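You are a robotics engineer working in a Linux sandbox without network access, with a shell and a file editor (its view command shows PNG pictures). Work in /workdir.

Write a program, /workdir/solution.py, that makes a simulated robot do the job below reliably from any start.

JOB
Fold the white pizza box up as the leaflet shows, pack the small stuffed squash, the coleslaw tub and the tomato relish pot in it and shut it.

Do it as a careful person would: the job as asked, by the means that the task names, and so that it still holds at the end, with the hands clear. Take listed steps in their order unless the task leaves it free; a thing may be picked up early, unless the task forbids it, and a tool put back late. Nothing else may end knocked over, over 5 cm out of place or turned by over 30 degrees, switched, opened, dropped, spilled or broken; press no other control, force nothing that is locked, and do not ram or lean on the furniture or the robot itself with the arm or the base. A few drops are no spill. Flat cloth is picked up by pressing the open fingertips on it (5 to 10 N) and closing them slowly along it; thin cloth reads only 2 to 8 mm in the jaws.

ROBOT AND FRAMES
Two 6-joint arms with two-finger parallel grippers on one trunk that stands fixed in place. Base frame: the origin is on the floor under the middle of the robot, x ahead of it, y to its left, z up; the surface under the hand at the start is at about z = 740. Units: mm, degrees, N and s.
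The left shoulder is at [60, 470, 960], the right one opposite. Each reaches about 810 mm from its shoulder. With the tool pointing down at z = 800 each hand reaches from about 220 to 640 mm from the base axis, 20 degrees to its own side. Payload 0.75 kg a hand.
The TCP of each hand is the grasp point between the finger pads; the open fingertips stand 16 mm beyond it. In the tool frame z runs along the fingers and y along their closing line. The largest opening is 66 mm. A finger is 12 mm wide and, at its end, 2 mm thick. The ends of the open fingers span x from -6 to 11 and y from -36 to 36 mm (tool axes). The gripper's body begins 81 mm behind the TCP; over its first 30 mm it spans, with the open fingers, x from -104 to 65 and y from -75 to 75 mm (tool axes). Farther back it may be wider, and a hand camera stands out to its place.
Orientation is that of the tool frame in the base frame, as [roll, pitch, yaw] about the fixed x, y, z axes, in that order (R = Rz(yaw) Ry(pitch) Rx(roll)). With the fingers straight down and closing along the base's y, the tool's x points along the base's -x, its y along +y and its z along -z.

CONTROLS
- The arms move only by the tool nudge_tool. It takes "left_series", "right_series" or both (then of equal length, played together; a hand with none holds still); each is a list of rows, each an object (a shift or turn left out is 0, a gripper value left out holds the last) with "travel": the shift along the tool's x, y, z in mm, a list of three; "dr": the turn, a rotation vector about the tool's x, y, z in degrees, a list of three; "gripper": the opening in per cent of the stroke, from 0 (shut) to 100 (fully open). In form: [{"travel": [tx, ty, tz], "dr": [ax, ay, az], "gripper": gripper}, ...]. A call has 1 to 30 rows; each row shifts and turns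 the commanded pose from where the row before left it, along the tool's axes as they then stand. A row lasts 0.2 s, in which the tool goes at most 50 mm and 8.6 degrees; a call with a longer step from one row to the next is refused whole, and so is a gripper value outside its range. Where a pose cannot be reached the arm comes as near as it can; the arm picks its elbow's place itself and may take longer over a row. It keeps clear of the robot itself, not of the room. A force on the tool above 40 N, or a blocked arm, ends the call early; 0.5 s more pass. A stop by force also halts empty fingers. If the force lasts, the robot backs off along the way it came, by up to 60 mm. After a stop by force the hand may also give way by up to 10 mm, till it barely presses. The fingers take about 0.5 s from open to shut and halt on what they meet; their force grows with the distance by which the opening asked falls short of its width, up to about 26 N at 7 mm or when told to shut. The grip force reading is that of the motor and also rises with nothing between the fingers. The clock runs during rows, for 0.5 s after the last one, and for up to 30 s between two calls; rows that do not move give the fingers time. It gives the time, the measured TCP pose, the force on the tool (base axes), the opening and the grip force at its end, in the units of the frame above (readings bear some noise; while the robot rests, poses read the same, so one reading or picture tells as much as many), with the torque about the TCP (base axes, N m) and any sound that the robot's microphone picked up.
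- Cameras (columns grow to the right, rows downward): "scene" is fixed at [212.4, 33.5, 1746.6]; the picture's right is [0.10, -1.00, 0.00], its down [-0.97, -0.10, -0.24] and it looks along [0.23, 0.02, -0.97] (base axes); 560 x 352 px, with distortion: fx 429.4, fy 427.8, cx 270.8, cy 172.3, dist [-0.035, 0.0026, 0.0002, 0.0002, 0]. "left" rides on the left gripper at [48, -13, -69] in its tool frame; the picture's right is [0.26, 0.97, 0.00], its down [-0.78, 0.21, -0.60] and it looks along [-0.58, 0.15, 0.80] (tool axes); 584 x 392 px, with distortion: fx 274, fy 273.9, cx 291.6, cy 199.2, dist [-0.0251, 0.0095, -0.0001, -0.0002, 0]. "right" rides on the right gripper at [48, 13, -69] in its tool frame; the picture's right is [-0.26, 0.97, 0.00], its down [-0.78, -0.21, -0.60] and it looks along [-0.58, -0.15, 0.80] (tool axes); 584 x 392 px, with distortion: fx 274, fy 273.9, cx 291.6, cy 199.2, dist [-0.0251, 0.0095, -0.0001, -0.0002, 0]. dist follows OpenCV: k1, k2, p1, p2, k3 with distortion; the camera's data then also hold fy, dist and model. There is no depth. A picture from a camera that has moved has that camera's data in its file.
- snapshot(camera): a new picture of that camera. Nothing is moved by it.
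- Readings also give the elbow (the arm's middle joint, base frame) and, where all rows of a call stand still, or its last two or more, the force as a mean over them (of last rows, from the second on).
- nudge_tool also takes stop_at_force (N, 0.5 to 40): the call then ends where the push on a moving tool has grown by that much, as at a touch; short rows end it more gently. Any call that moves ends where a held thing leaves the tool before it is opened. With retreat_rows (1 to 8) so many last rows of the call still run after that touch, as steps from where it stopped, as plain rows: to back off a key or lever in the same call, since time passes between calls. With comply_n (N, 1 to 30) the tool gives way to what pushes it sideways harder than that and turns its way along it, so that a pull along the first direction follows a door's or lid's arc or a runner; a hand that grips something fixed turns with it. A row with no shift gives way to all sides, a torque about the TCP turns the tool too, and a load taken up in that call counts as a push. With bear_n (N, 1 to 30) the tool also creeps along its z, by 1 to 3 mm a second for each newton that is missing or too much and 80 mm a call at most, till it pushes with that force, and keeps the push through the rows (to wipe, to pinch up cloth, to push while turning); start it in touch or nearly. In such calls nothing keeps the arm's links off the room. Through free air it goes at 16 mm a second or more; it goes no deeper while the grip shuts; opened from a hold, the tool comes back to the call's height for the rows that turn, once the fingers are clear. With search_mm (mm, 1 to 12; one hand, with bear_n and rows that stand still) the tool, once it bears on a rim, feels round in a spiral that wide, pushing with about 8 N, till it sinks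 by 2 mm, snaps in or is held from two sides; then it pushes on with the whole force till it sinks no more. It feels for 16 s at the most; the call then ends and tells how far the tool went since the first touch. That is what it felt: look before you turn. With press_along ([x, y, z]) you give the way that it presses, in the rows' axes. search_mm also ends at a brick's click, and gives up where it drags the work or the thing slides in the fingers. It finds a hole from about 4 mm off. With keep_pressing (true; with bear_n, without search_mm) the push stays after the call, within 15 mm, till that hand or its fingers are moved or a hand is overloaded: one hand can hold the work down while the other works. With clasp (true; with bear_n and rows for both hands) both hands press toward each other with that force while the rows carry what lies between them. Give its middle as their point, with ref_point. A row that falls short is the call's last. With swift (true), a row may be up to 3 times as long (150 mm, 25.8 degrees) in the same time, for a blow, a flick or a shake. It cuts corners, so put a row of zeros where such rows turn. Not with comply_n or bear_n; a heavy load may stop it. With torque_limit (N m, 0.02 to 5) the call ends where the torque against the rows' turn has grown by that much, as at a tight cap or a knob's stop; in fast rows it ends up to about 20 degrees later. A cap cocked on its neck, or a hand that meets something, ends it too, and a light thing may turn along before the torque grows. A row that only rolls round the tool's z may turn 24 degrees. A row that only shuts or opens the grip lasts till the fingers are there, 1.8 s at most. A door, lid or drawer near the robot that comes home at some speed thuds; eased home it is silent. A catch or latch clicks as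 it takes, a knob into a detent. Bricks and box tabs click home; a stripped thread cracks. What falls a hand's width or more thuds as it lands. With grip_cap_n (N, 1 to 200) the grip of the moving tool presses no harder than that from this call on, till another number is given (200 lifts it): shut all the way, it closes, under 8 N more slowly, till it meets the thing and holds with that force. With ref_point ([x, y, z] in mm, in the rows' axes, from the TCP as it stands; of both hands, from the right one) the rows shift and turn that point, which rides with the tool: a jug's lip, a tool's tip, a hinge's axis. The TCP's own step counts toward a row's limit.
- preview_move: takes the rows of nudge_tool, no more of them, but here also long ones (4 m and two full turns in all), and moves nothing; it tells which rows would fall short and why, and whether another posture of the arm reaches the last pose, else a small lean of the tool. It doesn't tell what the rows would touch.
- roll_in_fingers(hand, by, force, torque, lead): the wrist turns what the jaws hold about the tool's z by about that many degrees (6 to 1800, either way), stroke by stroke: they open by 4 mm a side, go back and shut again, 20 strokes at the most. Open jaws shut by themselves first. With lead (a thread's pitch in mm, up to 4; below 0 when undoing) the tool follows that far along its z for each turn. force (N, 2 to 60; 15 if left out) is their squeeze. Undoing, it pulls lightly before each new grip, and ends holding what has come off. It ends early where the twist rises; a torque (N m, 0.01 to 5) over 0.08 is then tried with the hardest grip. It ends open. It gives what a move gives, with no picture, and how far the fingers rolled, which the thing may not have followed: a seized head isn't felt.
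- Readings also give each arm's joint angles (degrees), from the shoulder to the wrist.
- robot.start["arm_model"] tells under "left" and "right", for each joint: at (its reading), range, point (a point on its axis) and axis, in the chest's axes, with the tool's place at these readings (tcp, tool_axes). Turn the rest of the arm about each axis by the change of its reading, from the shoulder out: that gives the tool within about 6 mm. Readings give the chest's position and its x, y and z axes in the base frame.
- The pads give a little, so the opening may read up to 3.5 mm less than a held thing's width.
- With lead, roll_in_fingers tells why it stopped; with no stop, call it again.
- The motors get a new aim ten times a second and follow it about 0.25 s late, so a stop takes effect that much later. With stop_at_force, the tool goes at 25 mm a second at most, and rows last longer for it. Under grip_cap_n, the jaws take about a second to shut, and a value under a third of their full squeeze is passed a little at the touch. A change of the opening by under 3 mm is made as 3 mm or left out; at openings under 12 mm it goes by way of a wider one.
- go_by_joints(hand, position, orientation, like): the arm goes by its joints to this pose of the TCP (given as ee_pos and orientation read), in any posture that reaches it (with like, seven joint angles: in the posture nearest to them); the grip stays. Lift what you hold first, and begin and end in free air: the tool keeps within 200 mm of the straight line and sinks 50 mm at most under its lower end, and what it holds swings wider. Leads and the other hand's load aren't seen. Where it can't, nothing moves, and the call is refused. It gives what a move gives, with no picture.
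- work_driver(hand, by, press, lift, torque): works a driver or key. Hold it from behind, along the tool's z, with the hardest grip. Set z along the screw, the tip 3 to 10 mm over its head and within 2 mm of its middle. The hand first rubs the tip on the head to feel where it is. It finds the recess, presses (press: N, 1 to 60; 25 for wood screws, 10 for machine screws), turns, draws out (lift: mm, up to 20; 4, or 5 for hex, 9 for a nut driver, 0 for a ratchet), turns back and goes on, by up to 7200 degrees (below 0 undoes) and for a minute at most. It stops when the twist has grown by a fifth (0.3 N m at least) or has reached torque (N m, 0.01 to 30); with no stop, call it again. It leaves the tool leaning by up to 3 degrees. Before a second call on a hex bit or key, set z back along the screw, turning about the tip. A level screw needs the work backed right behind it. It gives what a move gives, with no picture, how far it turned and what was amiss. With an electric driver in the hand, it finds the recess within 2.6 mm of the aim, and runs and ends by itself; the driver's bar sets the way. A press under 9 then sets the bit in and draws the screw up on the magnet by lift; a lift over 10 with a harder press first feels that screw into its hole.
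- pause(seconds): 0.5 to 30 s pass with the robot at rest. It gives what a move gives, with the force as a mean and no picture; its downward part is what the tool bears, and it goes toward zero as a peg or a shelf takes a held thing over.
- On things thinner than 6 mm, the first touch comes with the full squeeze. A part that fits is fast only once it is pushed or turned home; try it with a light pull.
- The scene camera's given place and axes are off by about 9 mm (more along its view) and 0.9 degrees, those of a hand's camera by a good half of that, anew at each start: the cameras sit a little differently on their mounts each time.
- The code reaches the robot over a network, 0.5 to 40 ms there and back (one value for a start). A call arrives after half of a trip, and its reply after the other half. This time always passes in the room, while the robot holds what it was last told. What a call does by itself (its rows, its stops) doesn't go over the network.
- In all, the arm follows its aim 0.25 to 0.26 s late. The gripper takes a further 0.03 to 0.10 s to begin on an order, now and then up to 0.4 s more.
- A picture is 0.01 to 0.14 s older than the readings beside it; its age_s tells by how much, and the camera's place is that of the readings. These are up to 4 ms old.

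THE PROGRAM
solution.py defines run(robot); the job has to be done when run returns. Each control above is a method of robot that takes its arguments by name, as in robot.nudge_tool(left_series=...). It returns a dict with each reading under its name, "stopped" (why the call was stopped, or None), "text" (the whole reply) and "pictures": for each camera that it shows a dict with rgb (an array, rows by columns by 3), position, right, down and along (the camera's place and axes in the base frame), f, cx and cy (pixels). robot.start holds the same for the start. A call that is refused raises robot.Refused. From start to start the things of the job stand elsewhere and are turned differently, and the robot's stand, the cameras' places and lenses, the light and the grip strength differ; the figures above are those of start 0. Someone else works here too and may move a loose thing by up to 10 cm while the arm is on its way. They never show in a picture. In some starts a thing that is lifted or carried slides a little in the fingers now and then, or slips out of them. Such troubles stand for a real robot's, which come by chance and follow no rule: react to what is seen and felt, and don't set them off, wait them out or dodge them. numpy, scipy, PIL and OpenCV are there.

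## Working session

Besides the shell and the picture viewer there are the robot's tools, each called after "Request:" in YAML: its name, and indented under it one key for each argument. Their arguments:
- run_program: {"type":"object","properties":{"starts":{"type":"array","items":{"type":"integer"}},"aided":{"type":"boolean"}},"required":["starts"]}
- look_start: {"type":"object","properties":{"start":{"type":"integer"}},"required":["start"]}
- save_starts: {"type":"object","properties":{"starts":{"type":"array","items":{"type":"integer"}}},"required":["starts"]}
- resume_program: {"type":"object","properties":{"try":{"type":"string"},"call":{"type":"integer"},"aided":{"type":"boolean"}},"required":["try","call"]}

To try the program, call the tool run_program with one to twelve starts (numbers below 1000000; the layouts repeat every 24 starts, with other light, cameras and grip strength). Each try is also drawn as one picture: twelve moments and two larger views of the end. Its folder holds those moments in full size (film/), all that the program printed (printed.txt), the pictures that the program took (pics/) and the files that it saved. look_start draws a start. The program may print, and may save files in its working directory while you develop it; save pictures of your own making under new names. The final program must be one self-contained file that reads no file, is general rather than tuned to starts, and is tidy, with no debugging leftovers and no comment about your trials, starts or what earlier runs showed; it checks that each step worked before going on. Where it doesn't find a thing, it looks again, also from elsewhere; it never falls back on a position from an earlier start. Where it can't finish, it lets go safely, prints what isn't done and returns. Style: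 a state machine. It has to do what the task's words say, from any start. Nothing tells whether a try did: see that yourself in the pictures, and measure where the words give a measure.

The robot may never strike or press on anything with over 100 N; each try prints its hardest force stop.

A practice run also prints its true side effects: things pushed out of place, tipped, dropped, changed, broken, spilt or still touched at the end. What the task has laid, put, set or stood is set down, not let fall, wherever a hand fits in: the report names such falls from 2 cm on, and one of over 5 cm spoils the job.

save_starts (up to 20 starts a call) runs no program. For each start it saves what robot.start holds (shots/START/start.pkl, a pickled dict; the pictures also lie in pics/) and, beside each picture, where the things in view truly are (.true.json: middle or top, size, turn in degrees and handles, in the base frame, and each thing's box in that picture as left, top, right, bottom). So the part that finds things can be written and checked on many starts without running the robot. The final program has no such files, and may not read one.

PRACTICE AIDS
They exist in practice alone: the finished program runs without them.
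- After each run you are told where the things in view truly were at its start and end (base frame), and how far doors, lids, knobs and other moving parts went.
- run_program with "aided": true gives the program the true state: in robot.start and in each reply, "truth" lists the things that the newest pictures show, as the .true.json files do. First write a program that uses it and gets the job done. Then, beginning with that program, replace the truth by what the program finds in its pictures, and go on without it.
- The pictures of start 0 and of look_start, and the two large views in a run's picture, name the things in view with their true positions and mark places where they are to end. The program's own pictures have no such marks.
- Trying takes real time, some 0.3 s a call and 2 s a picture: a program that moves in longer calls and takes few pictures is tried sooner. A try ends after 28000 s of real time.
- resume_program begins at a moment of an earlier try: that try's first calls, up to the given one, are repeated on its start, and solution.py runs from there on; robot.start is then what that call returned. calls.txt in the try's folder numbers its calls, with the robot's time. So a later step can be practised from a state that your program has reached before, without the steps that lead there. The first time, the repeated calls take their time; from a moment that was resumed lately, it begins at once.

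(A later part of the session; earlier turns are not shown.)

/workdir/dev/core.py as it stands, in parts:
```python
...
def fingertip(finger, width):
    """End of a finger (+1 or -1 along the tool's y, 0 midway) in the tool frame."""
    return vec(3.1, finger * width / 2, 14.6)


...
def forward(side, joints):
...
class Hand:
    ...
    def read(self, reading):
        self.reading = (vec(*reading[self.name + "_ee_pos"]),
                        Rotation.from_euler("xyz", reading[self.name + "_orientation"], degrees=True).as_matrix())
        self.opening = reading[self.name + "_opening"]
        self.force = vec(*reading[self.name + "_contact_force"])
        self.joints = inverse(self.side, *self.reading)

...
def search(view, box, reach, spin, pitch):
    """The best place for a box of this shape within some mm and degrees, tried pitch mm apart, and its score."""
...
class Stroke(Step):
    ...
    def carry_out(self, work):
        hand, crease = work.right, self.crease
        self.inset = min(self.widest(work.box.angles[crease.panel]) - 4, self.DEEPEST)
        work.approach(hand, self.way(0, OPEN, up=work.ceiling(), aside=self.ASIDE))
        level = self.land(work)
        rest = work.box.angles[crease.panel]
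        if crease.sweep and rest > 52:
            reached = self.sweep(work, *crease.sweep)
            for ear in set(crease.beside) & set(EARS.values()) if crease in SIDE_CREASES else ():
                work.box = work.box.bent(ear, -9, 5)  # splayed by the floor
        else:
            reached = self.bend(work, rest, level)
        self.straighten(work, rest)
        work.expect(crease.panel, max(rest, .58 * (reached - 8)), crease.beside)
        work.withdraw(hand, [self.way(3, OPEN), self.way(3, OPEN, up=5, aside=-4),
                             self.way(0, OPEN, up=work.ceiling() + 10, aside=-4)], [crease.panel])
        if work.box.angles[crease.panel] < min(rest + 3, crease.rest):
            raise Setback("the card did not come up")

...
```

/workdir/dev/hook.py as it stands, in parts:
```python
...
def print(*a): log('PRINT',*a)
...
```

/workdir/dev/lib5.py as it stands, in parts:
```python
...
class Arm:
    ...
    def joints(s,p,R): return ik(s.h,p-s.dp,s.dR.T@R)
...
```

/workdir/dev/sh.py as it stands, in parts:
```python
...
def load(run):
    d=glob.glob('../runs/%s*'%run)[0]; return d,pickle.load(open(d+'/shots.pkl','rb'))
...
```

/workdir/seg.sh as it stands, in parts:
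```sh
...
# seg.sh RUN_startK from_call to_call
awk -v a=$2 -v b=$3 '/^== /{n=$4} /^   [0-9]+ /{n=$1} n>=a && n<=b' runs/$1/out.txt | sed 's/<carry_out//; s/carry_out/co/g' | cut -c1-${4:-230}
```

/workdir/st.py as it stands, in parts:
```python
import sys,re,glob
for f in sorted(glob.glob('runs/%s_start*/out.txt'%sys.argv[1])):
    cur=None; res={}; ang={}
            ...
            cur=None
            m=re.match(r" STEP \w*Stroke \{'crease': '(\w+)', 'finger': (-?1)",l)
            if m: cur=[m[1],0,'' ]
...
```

```bash
cd /workdir/dev; cat > fs.py <<'E'
# first strokes: fs.py RUN...
from core import *
import sys,glob,re
for run in sys.argv[1:]:
  for d in sorted(glob.glob(f'../runs/{run}_start*')):
    J={}
    for l in open(d+'/joints.txt'):
        p=l.split(); J[int(p[0])]=(np.array(p[4:-1],float),p[-1])
    L=open(d+'/out.txt').read().splitlines(); i=0
    for i,l in enumerate(L):
        if l.startswith(' STEP') and 'crease' in l: cr=re.search(r"'crease': '(\w+)'",l)[1]; f=int(re.search(r"'finger': (-?\d)",l)[1]); rk=[]; done=False
        m=re.match(r'   (\d+) (\w+):',l)
        if not m: continue
        n=int(m[1])
        if m[2]=='rock': rk=(rk+[n])[-2:]
        if m[2]=='bend' and len(globals().get('rk',[]))==2 and not done:
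            done=True
            def tips(n,op=65):
                t,a=forward(1,J[n][0][12:18]); return (t+a@fingertip(f,op))[2],(t+a@fingertip(-f,op))[2]
            op,g=re.search(r'op ([\d.]+)/(\d+)',l).groups(); nx=L[i+1]; op2,g2=re.search(r'op ([\d.]+)/(\d+)',nx).groups() if ' op ' in nx else (0,0)
            o,_=tips(rk[0]); _,ii=tips(rk[1]); o2,i2=tips(n,float(op)); ln=max(k for k in J if k<n); o1,i1=tips(ln)
            res=''
            for x in L[i+1:i+9]:
                if 'straighten' in x: res=re.search(cr+r'=(\d+)',x); res=res[1] if res else '-'
            gs=[re.search(r'op ([\d.]+)/(\d+)',x)[2] for x in L[i+1:i+5] if 'bend' in x and ' op ' in x]
            q=J[n][0][12:18]
            print(d[8:].replace('_start','/'),cr,'f%+d'%f,'lev %.1f'%np.degrees((o-ii)/66),'Fr %.0f %.0f %.0f'%(J[rk[0]][0][-1],J[rk[1]][0][-1],J[n][0][-1]),'land do %.1f di %.1f'%(o1-o,i1-ii),'pinch do %.1f di %.1f'%(o2-o,i2-ii),'op',op,g,'->',*gs,'q5 %.0f q3 %.0f'%(q[4],q[2]),'rest',res,'FAIL' if gs and int(gs[0])<3 else '')
E
python3 fs.py 093 099 > /tmp/fs.txt; wc -l /tmp/fs.txt; grep FAIL /tmp/fs.txt; echo; grep -v FAIL /tmp/fs.txt | grep " fwg " | head -30
```

```text
248 /tmp/fs.txt
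093/15 wt f+1 lev -1.9 Fr 23 14 23 land do 0.2 di 0.0 pinch do 0.2 di -0.2 op 63.0 7 -> 0 0 0 q5 65 q3 64 rest - FAIL
093/27 fwg f-1 lev -2.4 Fr 21 12 26 land do -0.2 di -0.1 pinch do -0.6 di -0.1 op 62.0 10 -> 0 0 0 q5 63 q3 70 rest - FAIL
093/6 wt f+1 lev -3.4 Fr 23 14 24 land do -0.2 di -0.1 pinch do -0.2 di -0.1 op 64.0 6 -> 0 0 0 q5 58 q3 75 rest - FAIL
099/20 fl f-1 lev -0.2 Fr 20 23 22 land do 1.7 di -0.9 pinch do 1.4 di -0.8 op 62.2 11 -> 0 0 0 q5 44 q3 103 rest - FAIL
099/20 fl f-1 lev 0.1 Fr 20 19 24 land do 1.8 di -0.9 pinch do 1.4 di -0.7 op 59.8 11 -> 0 0 0 q5 51 q3 89 rest - FAIL
099/20 fl f-1 lev -0.1 Fr 8 23 23 land do 1.5 di -0.3 pinch do 1.2 di -0.3 op 63.2 11 -> 0 0 0 q5 38 q3 113 rest - FAIL
099/23 fwg f-1 lev -1.9 Fr 20 14 23 land do 0.7 di -0.4 pinch do 0.5 di -0.3 op 64.4 10 -> 0 0 0 q5 47 q3 99 rest - FAIL
099/23 fwg f-1 lev -2.0 Fr 22 16 25 land do 0.2 di -0.5 pinch do 0.1 di -0.4 op 64.4 11 -> 0 0 0 q5 48 q3 98 rest - FAIL
099/23 fwg f-1 lev -1.6 Fr 20 15 24 land do 0.6 di -0.3 pinch do 0.3 di -0.2 op 62.7 9 -> 0 0 0 q5 49 q3 97 rest - FAIL
099/23 fwg f-1 lev -1.9 Fr 25 13 25 land do 0.6 di -0.1 pinch do 0.5 di -0.2 op 62.0 9 -> 0 0 0 q5 49 q3 95 rest - FAIL
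099/27 fwg f-1 lev -2.6 Fr 24 12 26 land do 0.2 di -0.1 pinch do 0.0 di -0.1 op 64.2 10 -> 0 0 0 q5 63 q3 70 rest - FAIL
099/27 fwg f-1 lev -2.6 Fr 26 14 21 land do -0.1 di -0.0 pinch do -0.1 di -0.1 op 61.1 8 -> 0 0 0 q5 63 q3 69 rest - FAIL
099/27 fwg f-1 lev -2.5 Fr 18 13 22 land do 0.2 di -0.3 pinch do 0.3 di -0.1 op 60.8 9 -> 0 0 0 q5 63 q3 69 rest - FAIL
099/27 fwg f-1 lev -2.3 Fr 16 12 25 land do 0.6 di 0.1 pinch do 0.3 di 0.1 op 63.2 6 -> 0 0 0 q5 61 q3 72 rest - FAIL
099/33 fwg f+1 lev -1.2 Fr 18 12 21 land do 1.4 di -0.2 pinch do 0.4 di -0.5 op 65.5 10 -> 0 0 0 q5 56 q3 80 rest - FAIL

093/10 fwg f+1 lev -1.3 Fr 20 14 27 land do 0.4 di -0.9 pinch do 0.6 di -1.0 op 58.4 10 -> 11 7 7 q5 60 q3 69 rest 18 
093/15 fwg f-1 lev -3.0 Fr 24 12 27 land do -0.3 di -0.4 pinch do -0.5 di -0.4 op 62.6 10 -> 9 9 7 q5 53 q3 87 rest 21 
093/16 fwg f-1 lev -2.6 Fr 22 12 25 land do -0.2 di -0.6 pinch do -0.2 di -0.4 op 63.2 10 -> 10 10 0 q5 42 q3 106 rest - 
093/17 fwg f+1 lev -3.4 Fr 22 12 27 land do -0.1 di 0.5 pinch do -0.3 di 0.3 op 63.8 9 -> 10 10 8 q5 68 q3 62 rest 21 
093/26 fwg f-1 lev -2.0 Fr 18 13 26 land do 0.3 di -0.5 pinch do 0.2 di -0.4 op 64.5 11 -> 11 11 0 q5 46 q3 98 rest 19 
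093/31 fwg f+1 lev -3.6 Fr 25 13 27 land do 0.2 di 0.7 pinch do -0.1 di 0.6 op 62.9 10 -> 9 9 0 q5 62 q3 74 rest - 
093/37 fwg f-1 lev -2.8 Fr 23 11 25 land do 0.1 di -0.0 pinch do -0.2 di -0.1 op 63.2 12 -> 10 11 0 q5 61 q3 73 rest - 
093/8 fwg f+1 lev -1.9 Fr 21 12 26 land do 0.3 di -0.6 pinch do 0.0 di -0.5 op 62.9 9 -> 10 10 9 q5 65 q3 64 rest 22 
093/9 fwg f-1 lev -2.6 Fr 22 12 20 land do -0.2 di -0.4 pinch do -0.2 di -0.2 op 63.2 11 -> 12 11 6 q5 39 q3 113 rest 21 
099/0 fwg f-1 lev -2.8 Fr 24 11 25 land do -0.3 di -0.4 pinch do -0.1 di -0.3 op 61.6 11 -> 11 11 4 q5 46 q3 98 rest 19 
099/0 fwg f-1 lev -2.8 Fr 24 12 25 land do -0.1 di -0.3 pinch do 0.0 di -0.2 op 64.4 7 -> 7 7 2 q5 46 q3 98 rest 44 
099/16 fwg f-1 lev -2.4 Fr 19 12 26 land do -0.2 di -0.1 pinch do -0.3 di -0.2 op 62.9 8 -> 9 10 0 q5 46 q3 100 rest - 
099/19 fwg f+1 lev -2.3 Fr 20 13 24 land do 0.1 di -0.4 pinch do 0.2 di -0.1 op 63.0 10 -> 10 9 8 q5 66 q3 64 rest 21 
099/20 fwg f-1 lev -0.8 Fr 24 13 22 land do 0.5 di -0.5 pinch do 0.5 di -0.5 op 61.9 10 -> 12 9 0 q5 48 q3 97 rest - 
099/20 fwg f-1 lev -0.7 Fr 24 14 26 land do 0.8 di -0.6 pinch do 0.5 di -0.6 op 63.9 6 -> 8 7 0 q5 48 q3 97 rest 48 
099/21 fwg f-1 lev -2.0 Fr 22 14 22 land do 0.3 di -0.2 pinch do -0.0 di -0.3 op 62.7 11 -> 10 0 0 q5 48 q3 97 rest - 
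099/21 fwg f-1 lev -1.9 Fr 21 13 26 land do -0.1 di -0.4 pinch do -0.2 di -0.3 op 63.4 8 -> 8 5 8 q5 48 q3 96 rest 41 
099/23 fwg f-1 lev -2.0 Fr 22 13 24 land do 0.2 di -0.5 pinch do 0.1 di -0.5 op 63.0 7 -> 7 3 0 q5 50 q3 94 rest - 
099/23 fwg f-1 lev -1.8 Fr 22 15 22 land do 0.5 di -0.1 pinch do 0.2 di -0.4 op 57.4 5 -> 8 2 0 q5 49 q3 96 rest 44 
099/27 fwg f-1 lev -2.5 Fr 20 14 28 land do 0.0 di 0.2 pinch do -0.2 di 0.0 op 62.3 10 -> 10 9 7 q5 61 q3 74 rest 21 
099/32 fwg f+1 lev -1.8 Fr 19 12 26 land do 0.2 di -0.2 pinch do 0.2 di -0.4 op 64.3 9 -> 10 10 8 q5 63 q3 67 rest 22 
099/33 fwg f+1 lev -1.6 Fr 24 12 26 land do 0.4 di -0.6 pinch do 0.4 di -0.7 op 62.6 10 -> 10 10 0 q5 58 q3 77 rest - 
099/33 fwg f+1 lev -1.6 Fr 21 12 22 land do 0.6 di -0.2 pinch do 0.4 di -0.7 op 63.2 6 -> 8 6 0 q5 58 q3 76 rest 49 
099/37 fwg f+1 lev -2.8 Fr 24 14 26 land do -0.0 di 0.1 pinch do -0.1 di -0.3 op 59.3 11 -> 10 10 0 q5 70 q3 56 rest - 
099/37 fwg f+1 lev -2.7 Fr 23 15 22 land do 0.1 di -0.1 pinch do -0.1 di -0.3 op 61.9 8 -> 8 7 0 q5 68 q3 59 rest 46 
099/46 fwg f+1 lev -2.8 Fr 22 13 23 land do 0.1 di -0.4 pinch do 0.1 di -0.2 op 63.4 10 -> 10 10 0 q5 53 q3 86 rest - 
099/46 fwg f+1 lev -2.6 Fr 17 14 27 land do -0.1 di -0.5 pinch do -0.6 di -0.8 op 60.5 8 -> 7 4 0 q5 51 q3 88 rest 53 
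099/6 fwg f-1 lev -1.5 Fr 25 12 23 land do 0.2 di -0.7 pinch do 0.2 di -0.5 op 63.6 10 -> 10 0 0 q5 37 q3 116 rest - 
099/6 fwg f-1 lev -1.3 Fr 22 14 26 land do 1.0 di -0.1 pinch do 0.4 di -0.3 op 62.5 9 -> 6 6 8 q5 37 q3 115 rest 45 
```

```bash
cd /workdir; n=$(grep -n "'crease': 'fl'" runs/099_start20/out.txt | head -1 | cut -d: -f1); sed -n "$n,$((n+72))p" runs/099_start20/out.txt | grep -v "home_in\|travel\|withdraw\|^==" | sed 's/<carry_out//' | cut -c1-170; grep " fl " /tmp/fs.txt | grep -v FAIL | awk '{print $1,$3,$5,$12,$14,$17,$19,$23,$24,$25,$26}' | head -40 | paste - - 
```

```text
 STEP Stroke {'crease': 'fl', 'finger': -1, 'middle': array([0.0, -298.7, 2.8])} margin 67 at [460.1 -73.2] 3 cpu 0.0
  LOOK 87 right 39 0.96 blur 1.6 moved [0.6 -1.0] -0.3 err [1.9 3.7] 0.6 rise 0.5 [0.2 -0.1] iw 94(99)~2.0 0.0s
   435 rock:1539<land r e [-0.7 0.1 -0.5] tip [3.8 -273.0 7.0] F [1.0 1.1 19.8] op 64.9/0 box 459,-79 2
   436 rock:1541<land r e [-1.2 0.7 -0.4] tip [3.9 -272.1 2.2] F [-4.9 -0.5 22.9] op 65.6/0 box 459,-79 2
  LOOK 88 right 28 0.96 blur 1.1 moved [0.9 -0.3] -0.0 err [2.8 4.4] 0.6 rise 0.1 [0.1 -0.1] iw 94(99)~2.0 0.0s
   438 land:1530 r e [-1.2 0.5 0.2] tip [4.2 -272.2 2.7] F [0.7 -2.5 25.9] op 64.9/0 box 459,-79 2
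   439 bend:1557 r e [-1.7 0.3 0.1] tip [3.8 -273.1 2.7] F [2.5 -1.2 22.5] op 62.2/11 box 459,-78 2
   440 bend:1558 r e [-1.9 4.2 0.2] tip [3.9 -273.0 3.1] F [-5.5 -0.1 22.8] op 51.0/0 box 459,-79 2
   441 bend:1558 r e [-2.1 4.3 -0.4] tip [4.0 -272.4 3.3] F [-6.7 -0.2 23.2] op 50.3/0 box 459,-79 2
   442 bend:1558 r e [-2.4 4.9 -1.2] tip [4.0 -271.1 3.5] F [-7.0 0.5 20.9] op 46.9/0 box 459,-80 2
   443 straighten:1587 r e [0.9 -1.9 1.1] tip [4.1 -273.3 3.0] F [-2.0 0.7 16.3] op 66.0/0 box 461,-80 2
  LOOK 89 right 39 0.96 blur 1.8 moved [1.8 -2.1] 0.0 err [1.7 4.4] 0.6 rise -0.3 [-0.0 0.1] iw 94(98)~2.0 fl 2(0)~2.3 0.2s
PRINT bend flaps: the card did not come up
   446 let_go:447<run r e [-14.8 -5.9 -2.0] tip [-12.0 -305.0 185.6] F [-0.7 0.8 -2.9] op 66.0/0 box 462,-81 2
 STEP Stroke {'crease': 'fl', 'finger': -1, 'middle': array([45.0, -298.7, 2.8])} margin 70 at [463.5 -76.5] 3 cpu 0.0
  LOOK 90 right 33 0.95 blur 1.4 moved [0.9 -0.4] -0.0 err [2.5 4.1] 0.6 rise 0.4 [0.1 -0.0] iw 94(98)~2.0 0.0s
   452 rock:1539<land r e [-0.4 -1.8 -0.1] tip [50.1 -274.9 7.4] F [1.3 0.9 20.2] op 65.3/0 box 462,-81 2
   453 rock:1541<land r e [-1.1 -0.9 -0.3] tip [49.9 -273.6 2.3] F [-3.4 -0.3 19.1] op 66.0/0 box 462,-81 2
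  LOOK 91 right 21 0.94 blur 0.8 moved [0.5 0.3] 0.2 err [3.0 4.3] 0.8 rise 0.0 [-0.0 -0.0] iw 94(98)~2.0 0.0s
   455 land:1530 r e [-2.0 0.1 0.2] tip [50.1 -273.8 2.6] F [-1.8 -2.6 23.7] op 65.6/0 box 462,-81 2
   456 bend:1557 r e [-1.7 -0.2 0.1] tip [50.2 -274.2 2.7] F [-2.4 -1.8 23.5] op 59.8/11 box 462,-81 2
   457 bend:1558 r e [-2.1 4.9 -0.3] tip [50.2 -273.5 2.8] F [-1.4 -1.0 19.9] op 49.0/0 box 462,-81 2
   458 bend:1558 r e [-2.6 4.9 -0.8] tip [49.9 -273.4 3.1] F [-6.9 0.2 23.4] op 47.9/0 box 462,-81 2
   459 bend:1558 r e [-3.0 5.5 -1.7] tip [49.8 -273.3 3.4] F [-6.5 0.3 21.3] op 43.9/0 box 462,-81 2
   460 straighten:1587 r e [-1.0 -0.6 0.4] tip [50.9 -274.5 2.6] F [-1.4 0.3 17.1] op 66.0/0 box 462,-81 2
  LOOK 92 right 30 0.95 blur 1.4 moved [1.1 -0.6] -0.2 err [3.1 3.8] 0.6 rise 0.3 [0.2 0.1] iw 94(98)~2.0 fl 1(0)~2.1 0.2s
PRINT bend flaps: the card did not come up
   463 let_go:447<run r e [-16.2 -5.6 -3.1] tip [35.0 -308.4 185.0] F [0.9 0.1 -1.9] op 66.0/0 box 463,-81 2
 STEP Stroke {'crease': 'fl', 'finger': -1, 'middle': array([-45.0, -298.7, 2.8])} margin 58 at [466.0 -77.1] 3 cpu 0.0
  LOOK 93 right 57 0.97 blur 0.9 moved [-1.3 -1.2] 0.3 err [1.9 2.6] 0.9 rise 0.9 [0.1 -0.1] iw 94(98)~2.0 0.1s
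  STOP stopped in row 4 (right hand): the force on the tool passed its limit at 40 N (the readings are from after the
   467 rock:1539<land r e [0.0 0.0 0.0] tip [-34.6 -272.7 9.2] F [-0.5 0.3 7.6] op 65.6/0 box 463,-81 2
   468 rock:1541<land r e [0.9 2.4 -1.0] tip [-37.6 -272.6 2.1] F [4.9 1.9 23.2] op 66.0/0 box 463,-81 2
  LOOK 94 right 38 0.97 blur 0.5 moved [0.9 0.7] -0.0 err [2.7 3.3] 0.9 rise 0.0 [0.1 0.1] iw 94(98)~2.0 0.0s
   470 land:1530 r e [0.1 0.1 0.2] tip [-37.5 -272.7 3.0] F [5.6 -0.7 24.0] op 65.6/0 box 463,-81 2
   471 bend:1557 r e [0.0 0.3 0.1] tip [-37.6 -272.5 3.0] F [6.7 -2.1 23.2] op 63.2/11 box 463,-81 2
   472 bend:1558 r e [-0.3 4.2 -0.8] tip [-38.0 -271.7 2.8] F [-0.2 -0.6 24.7] op 52.4/0 box 463,-82 2
   473 bend:1558 r e [-0.3 3.9 -1.1] tip [-38.0 -271.6 3.2] F [-1.9 0.2 27.6] op 51.3/0 box 463,-82 2
   474 bend:1558 r e [-0.3 4.5 -1.9] tip [-38.2 -271.3 3.4] F [0.1 -0.8 25.4] op 47.3/0 box 463,-82 2
   475 straighten:1587 r e [0.5 -0.5 0.5] tip [-37.8 -272.3 3.1] F [3.7 1.8 11.7] op 66.0/1 box 463,-82 2
  LOOK 95 right 46 0.98 blur 1.0 moved [-1.6 -0.9] -0.0 err [1.1 3.4] 0.8 rise -0.1 [0.0 0.0] iw 94(98)~2.0 fl 1(0)~1.7 0.2s
PRINT bend flaps: the card did not come up
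   478 let_go:447<run r e [-2.7 -1.2 -0.7] tip [-40.2 -301.7 187.0] F [0.9 0.2 -2.8] op 66.0/0 box 463,-82 2
 STEP Stroke {'crease': 'fl', 'finger': -1, 'middle': array([0.0, -298.7, 2.8])} margin 69 at [464.0 -78.6] 3 cpu 0.0
  LOOK 96 right 41 0.96 blur 1.6 moved [0.0 -0.1] -0.1 err [1.2 3.2] 0.8 rise 0.3 [0.1 -0.0] iw 94(98)~2.0 0.0s
   482 rock:1539<land r e [-1.5 0.1 -0.3] tip [3.2 -274.2 7.6] F [4.4 2.2 19.6] op 65.3/0 box 463,-82 2
   483 rock:1541<land r e [-3.1 0.6 -1.4] tip [2.1 -273.1 1.9] F [-0.7 -0.7 19.6] op 66.0/0 box 463,-82 2
  LOOK 97 right 29 0.96 blur 1.2 moved [1.9 0.6] 0.0 err [3.0 3.8] 0.8 rise 0.0 [0.0 -0.0] iw 94(98)~2.0 0.0s
   485 land:1530 r e [-4.5 -0.1 -0.3] tip [2.3 -273.4 2.6] F [-0.8 -3.0 26.3] op 65.3/0 box 463,-82 2
   486 bend:1557 r e [-4.6 -0.8 -0.2] tip [2.3 -273.0 2.8] F [1.2 -2.4 21.0] op 61.9/11 box 463,-83 2
   487 bend:1558 r e [-4.7 -1.5 -0.3] tip [2.2 -273.0 2.6] F [-2.5 -2.9 26.7] op 60.9/11 fl=17 box 463,-83 2
   488 bend:1558 r e [-4.9 -0.8 -0.0] tip [2.1 -272.5 3.0] F [-4.4 -2.6 23.5] op 58.8/10 fl=33 box 463,-83 2
   489 bend:1558 r e [-4.9 -3.6 -0.6] tip [2.0 -277.6 3.4] F [-4.3 -3.6 22.7] op 51.3/6 fl=46 box 463,-83 2
   490 straighten:1587 r e [-4.7 -6.3 0.3] tip [2.1 -279.6 3.0] F [2.5 -1.4 12.5] op 65.6/0 fl=19 box 463,-82 2
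093/10 f-1 -2.5 -0.5 -0.8 -0.2 -0.5 -> 11 9 6	093/15 f-1 -3.4 -0.2 -0.1 -0.2 -0.1 -> 10 10 7
093/16 f-1 -3.0 -0.0 -0.3 0.0 -0.1 -> 10 10 7	093/17 f-1 -2.9 0.1 0.3 0.1 0.4 -> 9 9 9
093/26 f-1 -1.7 -0.0 -0.5 -0.1 -0.4 -> 11 11 6	093/27 f-1 -1.8 0.3 -0.3 0.2 -0.2 -> 10 9 5
093/31 f-1 -2.5 0.1 0.3 0.1 0.3 -> 9 9 8	093/37 f-1 -2.4 0.0 0.1 0.1 0.2 -> 10 11 7
093/8 f-1 -3.2 -0.2 -0.0 -0.2 -0.2 -> 10 10 10	093/9 f-1 -2.6 -0.5 -0.3 -0.3 -0.1 -> 10 11 9
099/0 f-1 -2.8 -0.6 -0.4 -0.7 -0.5 -> 10 12 8	099/0 f-1 -2.7 -0.0 -0.3 -0.3 -0.3 -> 7 3 0
099/16 f-1 -2.9 -0.6 -0.2 -0.4 -0.1 -> 10 9 8	099/19 f-1 -3.1 -0.5 0.0 -0.3 0.3 -> 10 9 9
099/20 f-1 -0.0 0.8 -0.8 0.8 -0.6 -> 11 10 6	099/20 f-1 -0.2 1.1 -0.4 1.0 -0.5 -> 7 7 7
099/21 f-1 -1.9 0.4 -0.2 0.4 0.0 -> 11 11 7	099/23 f-1 -1.3 1.0 -0.1 0.4 -0.3 -> 10 12 5
099/23 f-1 -1.5 0.7 -0.3 0.1 -0.5 -> 7 8 7	099/27 f-1 -2.0 0.0 -0.4 0.2 -0.3 -> 10 9 7
099/27 f-1 -2.0 0.1 -0.4 0.3 -0.1 -> 7 6 0	099/32 f-1 -3.1 -0.5 -0.4 -0.5 -0.4 -> 10 9 9
099/33 f-1 -2.9 -0.1 -0.3 0.2 0.1 -> 10 10 9	099/37 f-1 -3.0 -0.4 -0.2 -0.2 -0.1 -> 10 11 6
099/46 f-1 -1.3 0.3 -1.0 0.4 -0.9 -> 10 9 8	099/6 f-1 -1.3 0.9 -0.5 0.5 -0.5 -> 10 9 8
099/6 f-1 -1.4 0.8 -0.5 0.3 -0.6 -> 7 1 0	
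```

```bash
cd /workdir; sed -n 1,60p src/c_card.py | cut -c1-170; for s in 0 6 16 19 20 21 23 27 32 33 37 46; do echo -n "$s: "; awk '/STEP Clasp/{p=1} /== press_lid/{p=0} p' runs/099_start$s/out.txt | grep "both" | tail -10 | sed 's/.*op [0-9.\/]* //; s/box.*//' | tr -d '\n' | sed 's/$/\n/' ; done | cut -c1-220
```

```text
# ---------------------------------------------------------------- the box

CARD = 2.8
SIDE_X, WALL_Y, EAR_Y, WALL = 101.5, 86.6, 83.3, 49.0
LID_X, LID_LENGTH = 97.3, 163.1
(BASE, NEAR_SIDE, FAR_SIDE, NEAR_FRONT_EAR, FAR_FRONT_EAR, NEAR_BACK_EAR, FAR_BACK_EAR,
 FRONT, TOP, INNER, BACK, LID, NEAR_WING, FAR_WING, FLAP) = range(15)
SIDES = {-1: NEAR_SIDE, 1: FAR_SIDE}
WINGS = {-1: NEAR_WING, 1: FAR_WING}
EARS = {(-1, 1): NEAR_FRONT_EAR, (1, 1): FAR_FRONT_EAR, (-1, -1): NEAR_BACK_EAR, (1, -1): FAR_BACK_EAR}


class Panel(NamedTuple):
    """A panel of the flat blank: x points away from the robot and y to the front wall."""
    parent: int
    crease: np.ndarray
    out: np.ndarray
    outline: np.ndarray


def blank():
    def panel(parent, crease, out, outline, sx=1):
        flip = vec(sx, 1, 1)
        return Panel(parent, vec(*crease, CARD / 2) * flip, out * flip, (np.array(outline) * flip[:2])[::sx])

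    def strip(near, near_y, far, far_y):
        return [(near, near_y), (far, far_y), (-far, far_y), (-near, near_y)]

    def pair(parent, crease, out, outline):
        return [panel(parent[sx] if isinstance(parent, dict) else parent, crease, out, outline, sx)
                for sx in (-1, 1)]

    return [
        panel(BASE, (0, 0), X, strip(SIDE_X, -WALL_Y, SIDE_X, WALL_Y)),
        *pair(BASE, (SIDE_X, 0), X, [(SIDE_X, -EAR_Y), (150.1, -EAR_Y), (150.1, EAR_Y), (SIDE_X, EAR_Y)]),
        *pair(SIDES, (126, EAR_Y), Y, [(104.4, EAR_Y), (148.2, EAR_Y), (148.2, 122), (138.2, 142.4), (104.4, 142.4)]),
        *pair(SIDES, (126, -EAR_Y), -Y,
              [(104.4, -140.1), (138.3, -140.1), (148.2, -120), (148.2, -EAR_Y), (104.4, -EAR_Y)]),
        panel(BASE, (0, WALL_Y), Y, strip(SIDE_X, WALL_Y, SIDE_X, 135.6)),
        panel(FRONT, (0, 135.6), Y, strip(98.5, 135.6, 98.1, 142.4)),
        panel(TOP, (0, 142.4), Y, strip(98.1, 142.4, 95.7, 188.6)),
        panel(BASE, (0, -WALL_Y), -Y, strip(SIDE_X, -135.6, SIDE_X, -WALL_Y)),
        panel(BACK, (0, -135.6), -Y, strip(LID_X, -298.7, LID_X, -135.6)),
        *pair(LID, (LID_X, -232), X, [(LID_X, -292), (137.5, -276), (137.5, -186.5), (128.5, -169.5), (121, -158),
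                                      (113, -149.5), (105, -144.5), (LID_X, -142.6)]),
        panel(LID, (0, -298.7), -Y, strip(80.4, -339.2, 92, -298.7))]


PANELS = blank()
TABS = [np.array([(39, 188.6), (73, 188.6), (73, 191.5), (39, 191.5)])[::sx] * (sx, 1) for sx in (-1, 1)]
SLOTS = [np.array([(38, 77), (38, 81.5), (74, 81.5), (74, 77)])[::sx] * (sx, 1) for sx in (-1, 1)]


def carried_by():
    """Which panels (rows) each crease (columns) carries."""
    table = np.eye(len(PANELS))
    for index, panel in enumerate(PANELS):
        table[index] = np.maximum(table[index], table[panel.parent])
0: l=55 l=62 nw=89 fwg=87 l=65 nw=88 l=67 tub 466,-152,762 t0 B[46.0 41.6] pot 392,-190,758 t0 B[41.9 -41.5] l=70 l=72 l=76 squash 383,-97,761 t0 B[-44.0 -2.3] l=79 tub 465,-154,762 t0 B[46.3 40.2] 
6: l=55 l=65 nw=88 fwg=91 fwg=88 tub 463,-143,762 t0 B[44.8 24.3] l=66 squash 384,-91,761 t0 B[-43.7 -9.1] pot 408,-178,758 t0 B[40.8 -40.8] l=70 l=75 l=79 ns=91 fs=91 l=81 
16: l=53 nw=94 fs=90 l=61 nw=90 fwg=88 l=63 nw=87 l=66 squash 300,-34,761 t0 B[-60.1 -17.7] l=69 l=73 l=78 pot 337,-125,758 t0 B[29.7 -55.2] l=81 nw=89 tub 385,-74,762 t0 B[27.8 14.4] 
19: l=56 l=60 nw=88 fwg=87 l=64 tub 416,-181,762 t0 B[40.9 29.7] pot 351,-214,758 t0 B[40.8 -43.2] l=68 squash 345,-119,761 t0 B[-46.9 -7.2] l=72 l=76 fs=91 l=78 fwg=89 
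20: l=54 l=59 nw=89 fwg=87 squash 394,-88,761 t0 B[-44.9 -12.9] tub 466,-141,762 t0 B[36.4 24.4] pot 413,-175,758 t0 B[40.4 -38.4] nw=87 l=64 l=68 l=73 nbe=97 l=77 iw=97 l=79 nw=88 tub 468,-142,762 t0 B[37.3 24.6] pot 41
21: l=51 l=57 nw=88 l=58 squash 377,-86,761 t0 B[-44.8 0.4] tub 445,-147,762 t0 B[42.1 28.8] pot 388,-176,758 t0 B[38.7 -35.0] l=62 squash 379,-87,761 t0 B[-45.3 0.4] pot 391,-176,758 t0 B[37.2 -35.2] l=66 tub 448,-147,7
23: l=53 fwg=87 l=58 nw=88 l=60 squash 405,-98,761 t0 B[-44.3 -6.7] tub 479,-153,762 t0 B[40.3 29.8] pot 420,-193,758 t0 B[45.5 -41.3] l=62 pot 421,-191,758 t0 B[45.5 -41.3] l=66 tub 481,-152,762 t0 B[40.3 29.8] l=71 l=7
27: l=54 l=63 nw=88 fwg=87 pot 407,-169,758 t0 B[37.4 -37.2] l=65 l=70 pot 409,-170,758 t0 B[38.2 -37.6] l=74 l=78 ns=91 fs=91 l=81 fwg=89 tub 466,-134,762 t0 B[41.2 29.4] 
32: l=54 fs=90 l=60 nw=90 fwg=88 nw=87 l=63 squash 347,-125,761 t0 B[-44.3 -7.7] tub 418,-186,762 t0 B[42.3 27.9] pot 354,-210,758 t0 B[34.6 -40.1] l=66 l=70 l=74 ns=91 l=76 nw=90 
33: l=50 fwg=90 l=57 nw=88 fwg=88 pot 353,-233,758 t0 B[41.2 -41.1] nw=87 l=60 tub 414,-200,762 t0 B[41.9 26.6] l=64 l=68 pot 355,-232,758 t0 B[41.0 -41.0] l=72 l=74 
37: l=52 l=56 nw=88 fwg=88 tub 423,-186,762 t0 B[41.0 25.0] pot 363,-213,758 t0 B[42.4 -40.8] l=58 squash 366,-115,761 t0 B[-45.3 0.8] l=62 tub 426,-185,762 t0 B[40.9 25.6] pot 366,-214,758 t0 B[43.0 -41.0] l=66 squash 3
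46: l=57 l=63 nw=90 fwg=88 squash 310,-166,761 t0 B[-40.9 -21.0] nw=87 l=68 tub 379,-235,762 t0 B[45.4 23.1] l=71 pot 312,-259,758 t0 B[46.8 -46.8] l=75 l=79 ns=92 nw=90 squash 311,-168,761 t0 B[-40.6 -20.0] l=80 
```

```bash
cd /workdir; cat > dev/fa.py <<'E'
import pickle,sys,glob,numpy as np
from core import *
for run in sys.argv[1:]:
  for d in sorted(glob.glob(f'../runs/{run}_start*')):
    try: S=pickle.load(open(d+'/states.pkl','rb'))
    except: continue
    o=[];last=None
    for c,n,_,a in S:
        if a[14]>90 and abs(a[14]-(last or 0))>.05: o.append('%s:%.1f'%(n[:7],a[14])); last=a[14]
    print(d[8:],*o,'| be %.1f %.1f wt %.1f iw %.1f bw %.1f l %.1f'%tuple(S[-1][3][[5,6,8,9,10,11]]))
E
cd dev; python3 fa.py 093 099; cd ..; for s in 0 6 16 19 20 21 23 27 32 33 37 46; do grep "sweep" runs/099_start$s/out.txt | grep -o "fl=[0-9]*" | tr '\n' ' '; echo -n "| "; done; echo; grep -h "lid flap turns" -o runs/*/printed.txt | wc -l; grep -n "sweep" runs/099_start0/out.txt | tail -5 | cut -c1-150
```

```text
093_start0 | be 64.8 68.5 wt 66.5 iw 35.6 bw -0.0 l 0.0
093_start10 bend_fl:103.3 bend_fl:103.2 bend_fl:102.0 bend_fl:101.5 raise_l:103.8 pack:103.7 tuck_li:103.1 press_l:103.0 | be 100.8 99.6 wt 90.0 iw 89.1 bw 90.1 l 90.5
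093_start15 bend_fl:103.3 bend_fl:103.2 raise_l:103.7 tuck_li:103.0 press_l:102.9 | be 100.9 100.9 wt 82.4 iw 96.6 bw 89.4 l 92.3
093_start16 bend_fl:103.1 bend_fl:103.0 raise_l:103.6 pack:103.5 tuck_li:103.0 press_l:102.8 | be 97.2 97.5 wt 82.1 iw 97.0 bw 89.1 l 91.9
093_start17 bend_fl:103.3 raise_l:103.7 tuck_li:103.1 press_l:103.0 | be 99.9 98.7 wt 91.9 iw 87.3 bw 90.0 l 90.3
093_start26 bend_fl:103.3 bend_fl:103.2 raise_l:103.8 pack:103.7 tuck_li:103.1 press_l:103.0 | be 100.3 99.8 wt 82.4 iw 96.7 bw 88.9 l 91.8
093_start27 bend_fl:103.1 raise_l:103.6 pack:103.5 tuck_li:102.9 press_l:102.8 | be 99.9 100.7 wt 87.7 iw 91.5 bw 90.8 l 91.6
093_start31 bend_fl:103.3 bend_fl:103.2 bend_fl:103.1 raise_l:103.8 raise_l:103.7 tuck_li:103.1 press_l:103.0 | be 99.4 98.5 wt 89.2 iw 89.9 bw 90.0 l 90.7
093_start37 bend_fl:103.3 raise_l:103.7 tuck_li:103.1 press_l:102.9 | be 100.8 100.6 wt 91.0 iw 88.1 bw 90.5 l 91.7
093_start6 | be 66.6 64.6 wt 59.5 iw 24.3 bw -0.0 l 0.0
093_start8 bend_fl:103.3 bend_fl:103.2 raise_l:103.8 pack:103.7 tuck_li:103.0 press_l:102.9 | be 97.8 97.9 wt 91.3 iw 87.8 bw 90.1 l 92.2
093_start9 bend_fl:103.3 bend_fl:103.2 bend_fl:103.1 raise_l:103.7 tuck_li:103.1 press_l:102.9 | be 96.0 96.1 wt 87.3 iw 91.9 bw 89.0 l 92.1
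099_start0 bend_fl:103.3 bend_fl:103.2 bend_fl:103.1 raise_l:103.7 tuck_li:103.1 press_l:103.0 | be 101.1 100.0 wt 82.3 iw 96.8 bw 89.6 l 91.0
099_start16 bend_fl:103.3 bend_fl:103.2 raise_l:103.7 pack:103.6 tuck_li:103.1 press_l:102.9 | be 92.0 99.1 wt 84.7 iw 94.4 bw 90.2 l 91.4
099_start19 bend_fl:103.3 bend_fl:103.2 bend_fl:103.1 raise_l:103.7 tuck_li:103.1 press_l:102.9 | be 101.0 96.9 wt 90.6 iw 88.6 bw 89.2 l 92.7
099_start20 bend_fl:103.3 bend_fl:103.2 raise_l:103.7 tuck_li:103.1 press_l:102.9 | be 96.7 97.8 wt 81.9 iw 97.2 bw 90.7 l 91.5
099_start21 bend_fl:103.3 bend_fl:103.2 bend_fl:103.1 raise_l:103.8 tuck_li:103.7 tuck_li:103.1 press_l:102.9 | be 100.5 99.5 wt 81.8 iw 97.3 bw 90.5 l 90.0
099_start23 bend_fl:103.3 bend_fl:103.2 bend_fl:103.1 raise_l:103.8 tuck_li:103.1 press_l:102.9 | be 99.8 98.7 wt 81.4 iw 97.6 bw 90.7 l 91.5
099_start27 bend_fl:102.8 raise_l:103.3 tuck_li:102.6 press_l:102.5 | be 95.6 99.7 wt 81.6 iw 97.4 bw 90.6 l 92.1
099_start32 bend_fl:103.3 bend_fl:103.2 bend_fl:103.1 raise_l:103.7 pack:103.6 tuck_li:103.1 press_l:102.9 | be 101.1 98.1 wt 90.9 iw 88.3 bw 89.8 l 90.9
099_start33 bend_fl:103.3 bend_fl:103.2 bend_fl:103.1 bend_fl:101.4 raise_l:103.8 tuck_li:103.1 press_l:103.0 | be 99.9 96.7 wt 89.3 iw 89.9 bw 90.1 l 90.2
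099_start37 bend_fl:103.3 bend_fl:103.2 bend_fl:103.1 raise_l:103.8 pack:103.7 tuck_li:103.1 press_l:102.9 | be 97.3 98.5 wt 91.0 iw 88.2 bw 89.7 l 91.2
099_start46 bend_fl:103.2 bend_fl:103.1 raise_l:103.7 tuck_li:103.1 press_l:102.9 | be 90.0 97.9 wt 91.0 iw 88.2 bw 90.1 l 90.4
099_start6 bend_fl:103.2 bend_fl:103.1 raise_l:103.6 tuck_li:103.0 press_l:102.8 | be 100.1 97.6 wt 84.4 iw 94.7 bw 90.7 l 92.0
fl=113 fl=144 fl=172 fl=103 | fl=113 fl=146 fl=172 fl=103 | fl=112 fl=145 fl=172 fl=103 | fl=113 fl=145 fl=172 fl=103 | fl=113 fl=145 fl=172 fl=103 | fl=112 fl=143 fl=172 fl=103 | fl=115 fl=148 fl=172 fl=103 | fl=112 fl=141 fl=171 fl=103 | fl=114 fl=147 fl=172 fl=103 | fl=112 fl=144 fl=172 fl=103 | fl=112 fl=144 fl=172 fl=103 | fl=112 fl=143 fl=172 fl=103 | 
0
164:   153 sweep:1576<carry_out r e [-4.1 -1.3 0.6] tip [-63.5 47.3 3.5] F [1.7 4.3 12.8] op 55.2/0 ns=91 box 425,-174 -18
474:   426 sweep:1574<carry_out r e [3.1 0.6 0.2] tip [47.7 -252.3 3.3] F [-3.2 -1.1 19.1] op 43.6/0 fl=113 box 339,-233 1
475:   427 sweep:1574<carry_out r e [2.8 -1.6 0.4] tip [47.2 -254.5 3.3] F [1.4 -1.9 16.9] op 25.4/0 fl=144 box 339,-233 1
476:   428 sweep:1574<carry_out r e [3.2 -4.2 0.4] tip [47.4 -256.3 3.1] F [4.7 -5.1 20.0] op 18.6/4 fl=172 box 339,-233 1
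477:   430 sweep:1576<carry_out r e [3.6 -2.5 0.6] tip [48.1 -256.0 3.4] F [0.6 -0.2 16.8] op 55.5/0 fl=103 box 339,-233 1
```

```bash
cd /workdir; ls; wc -l src/*; cmp solution.py sol_100.py && echo same; cat build.sh
```

```text
build.sh
dev
last.sh
mk.sh
mont.py
pics
res.py
runs
seg.sh
shots
sol_100.py
solution.py
src
src_093
src_099
st.py
start0
sum.py
v
    93 src/a_geom.py
   356 src/b_arm.py
   187 src/c_card.py
   264 src/d_see.py
   123 src/e_room.py
   404 src/f_work.py
   377 src/g_fold.py
   185 src/h_lid.py
   269 src/i_pack.py
   125 src/j_main.py
  2383 total
same
#!/bin/bash
# build.sh [dev file]: core.py = library for offline tests; solution.py = library (+ dev hook)
cd /workdir; cat src/*.py > dev/core.py; cat src/*.py ${1:+dev/$1.py} > solution.py
```

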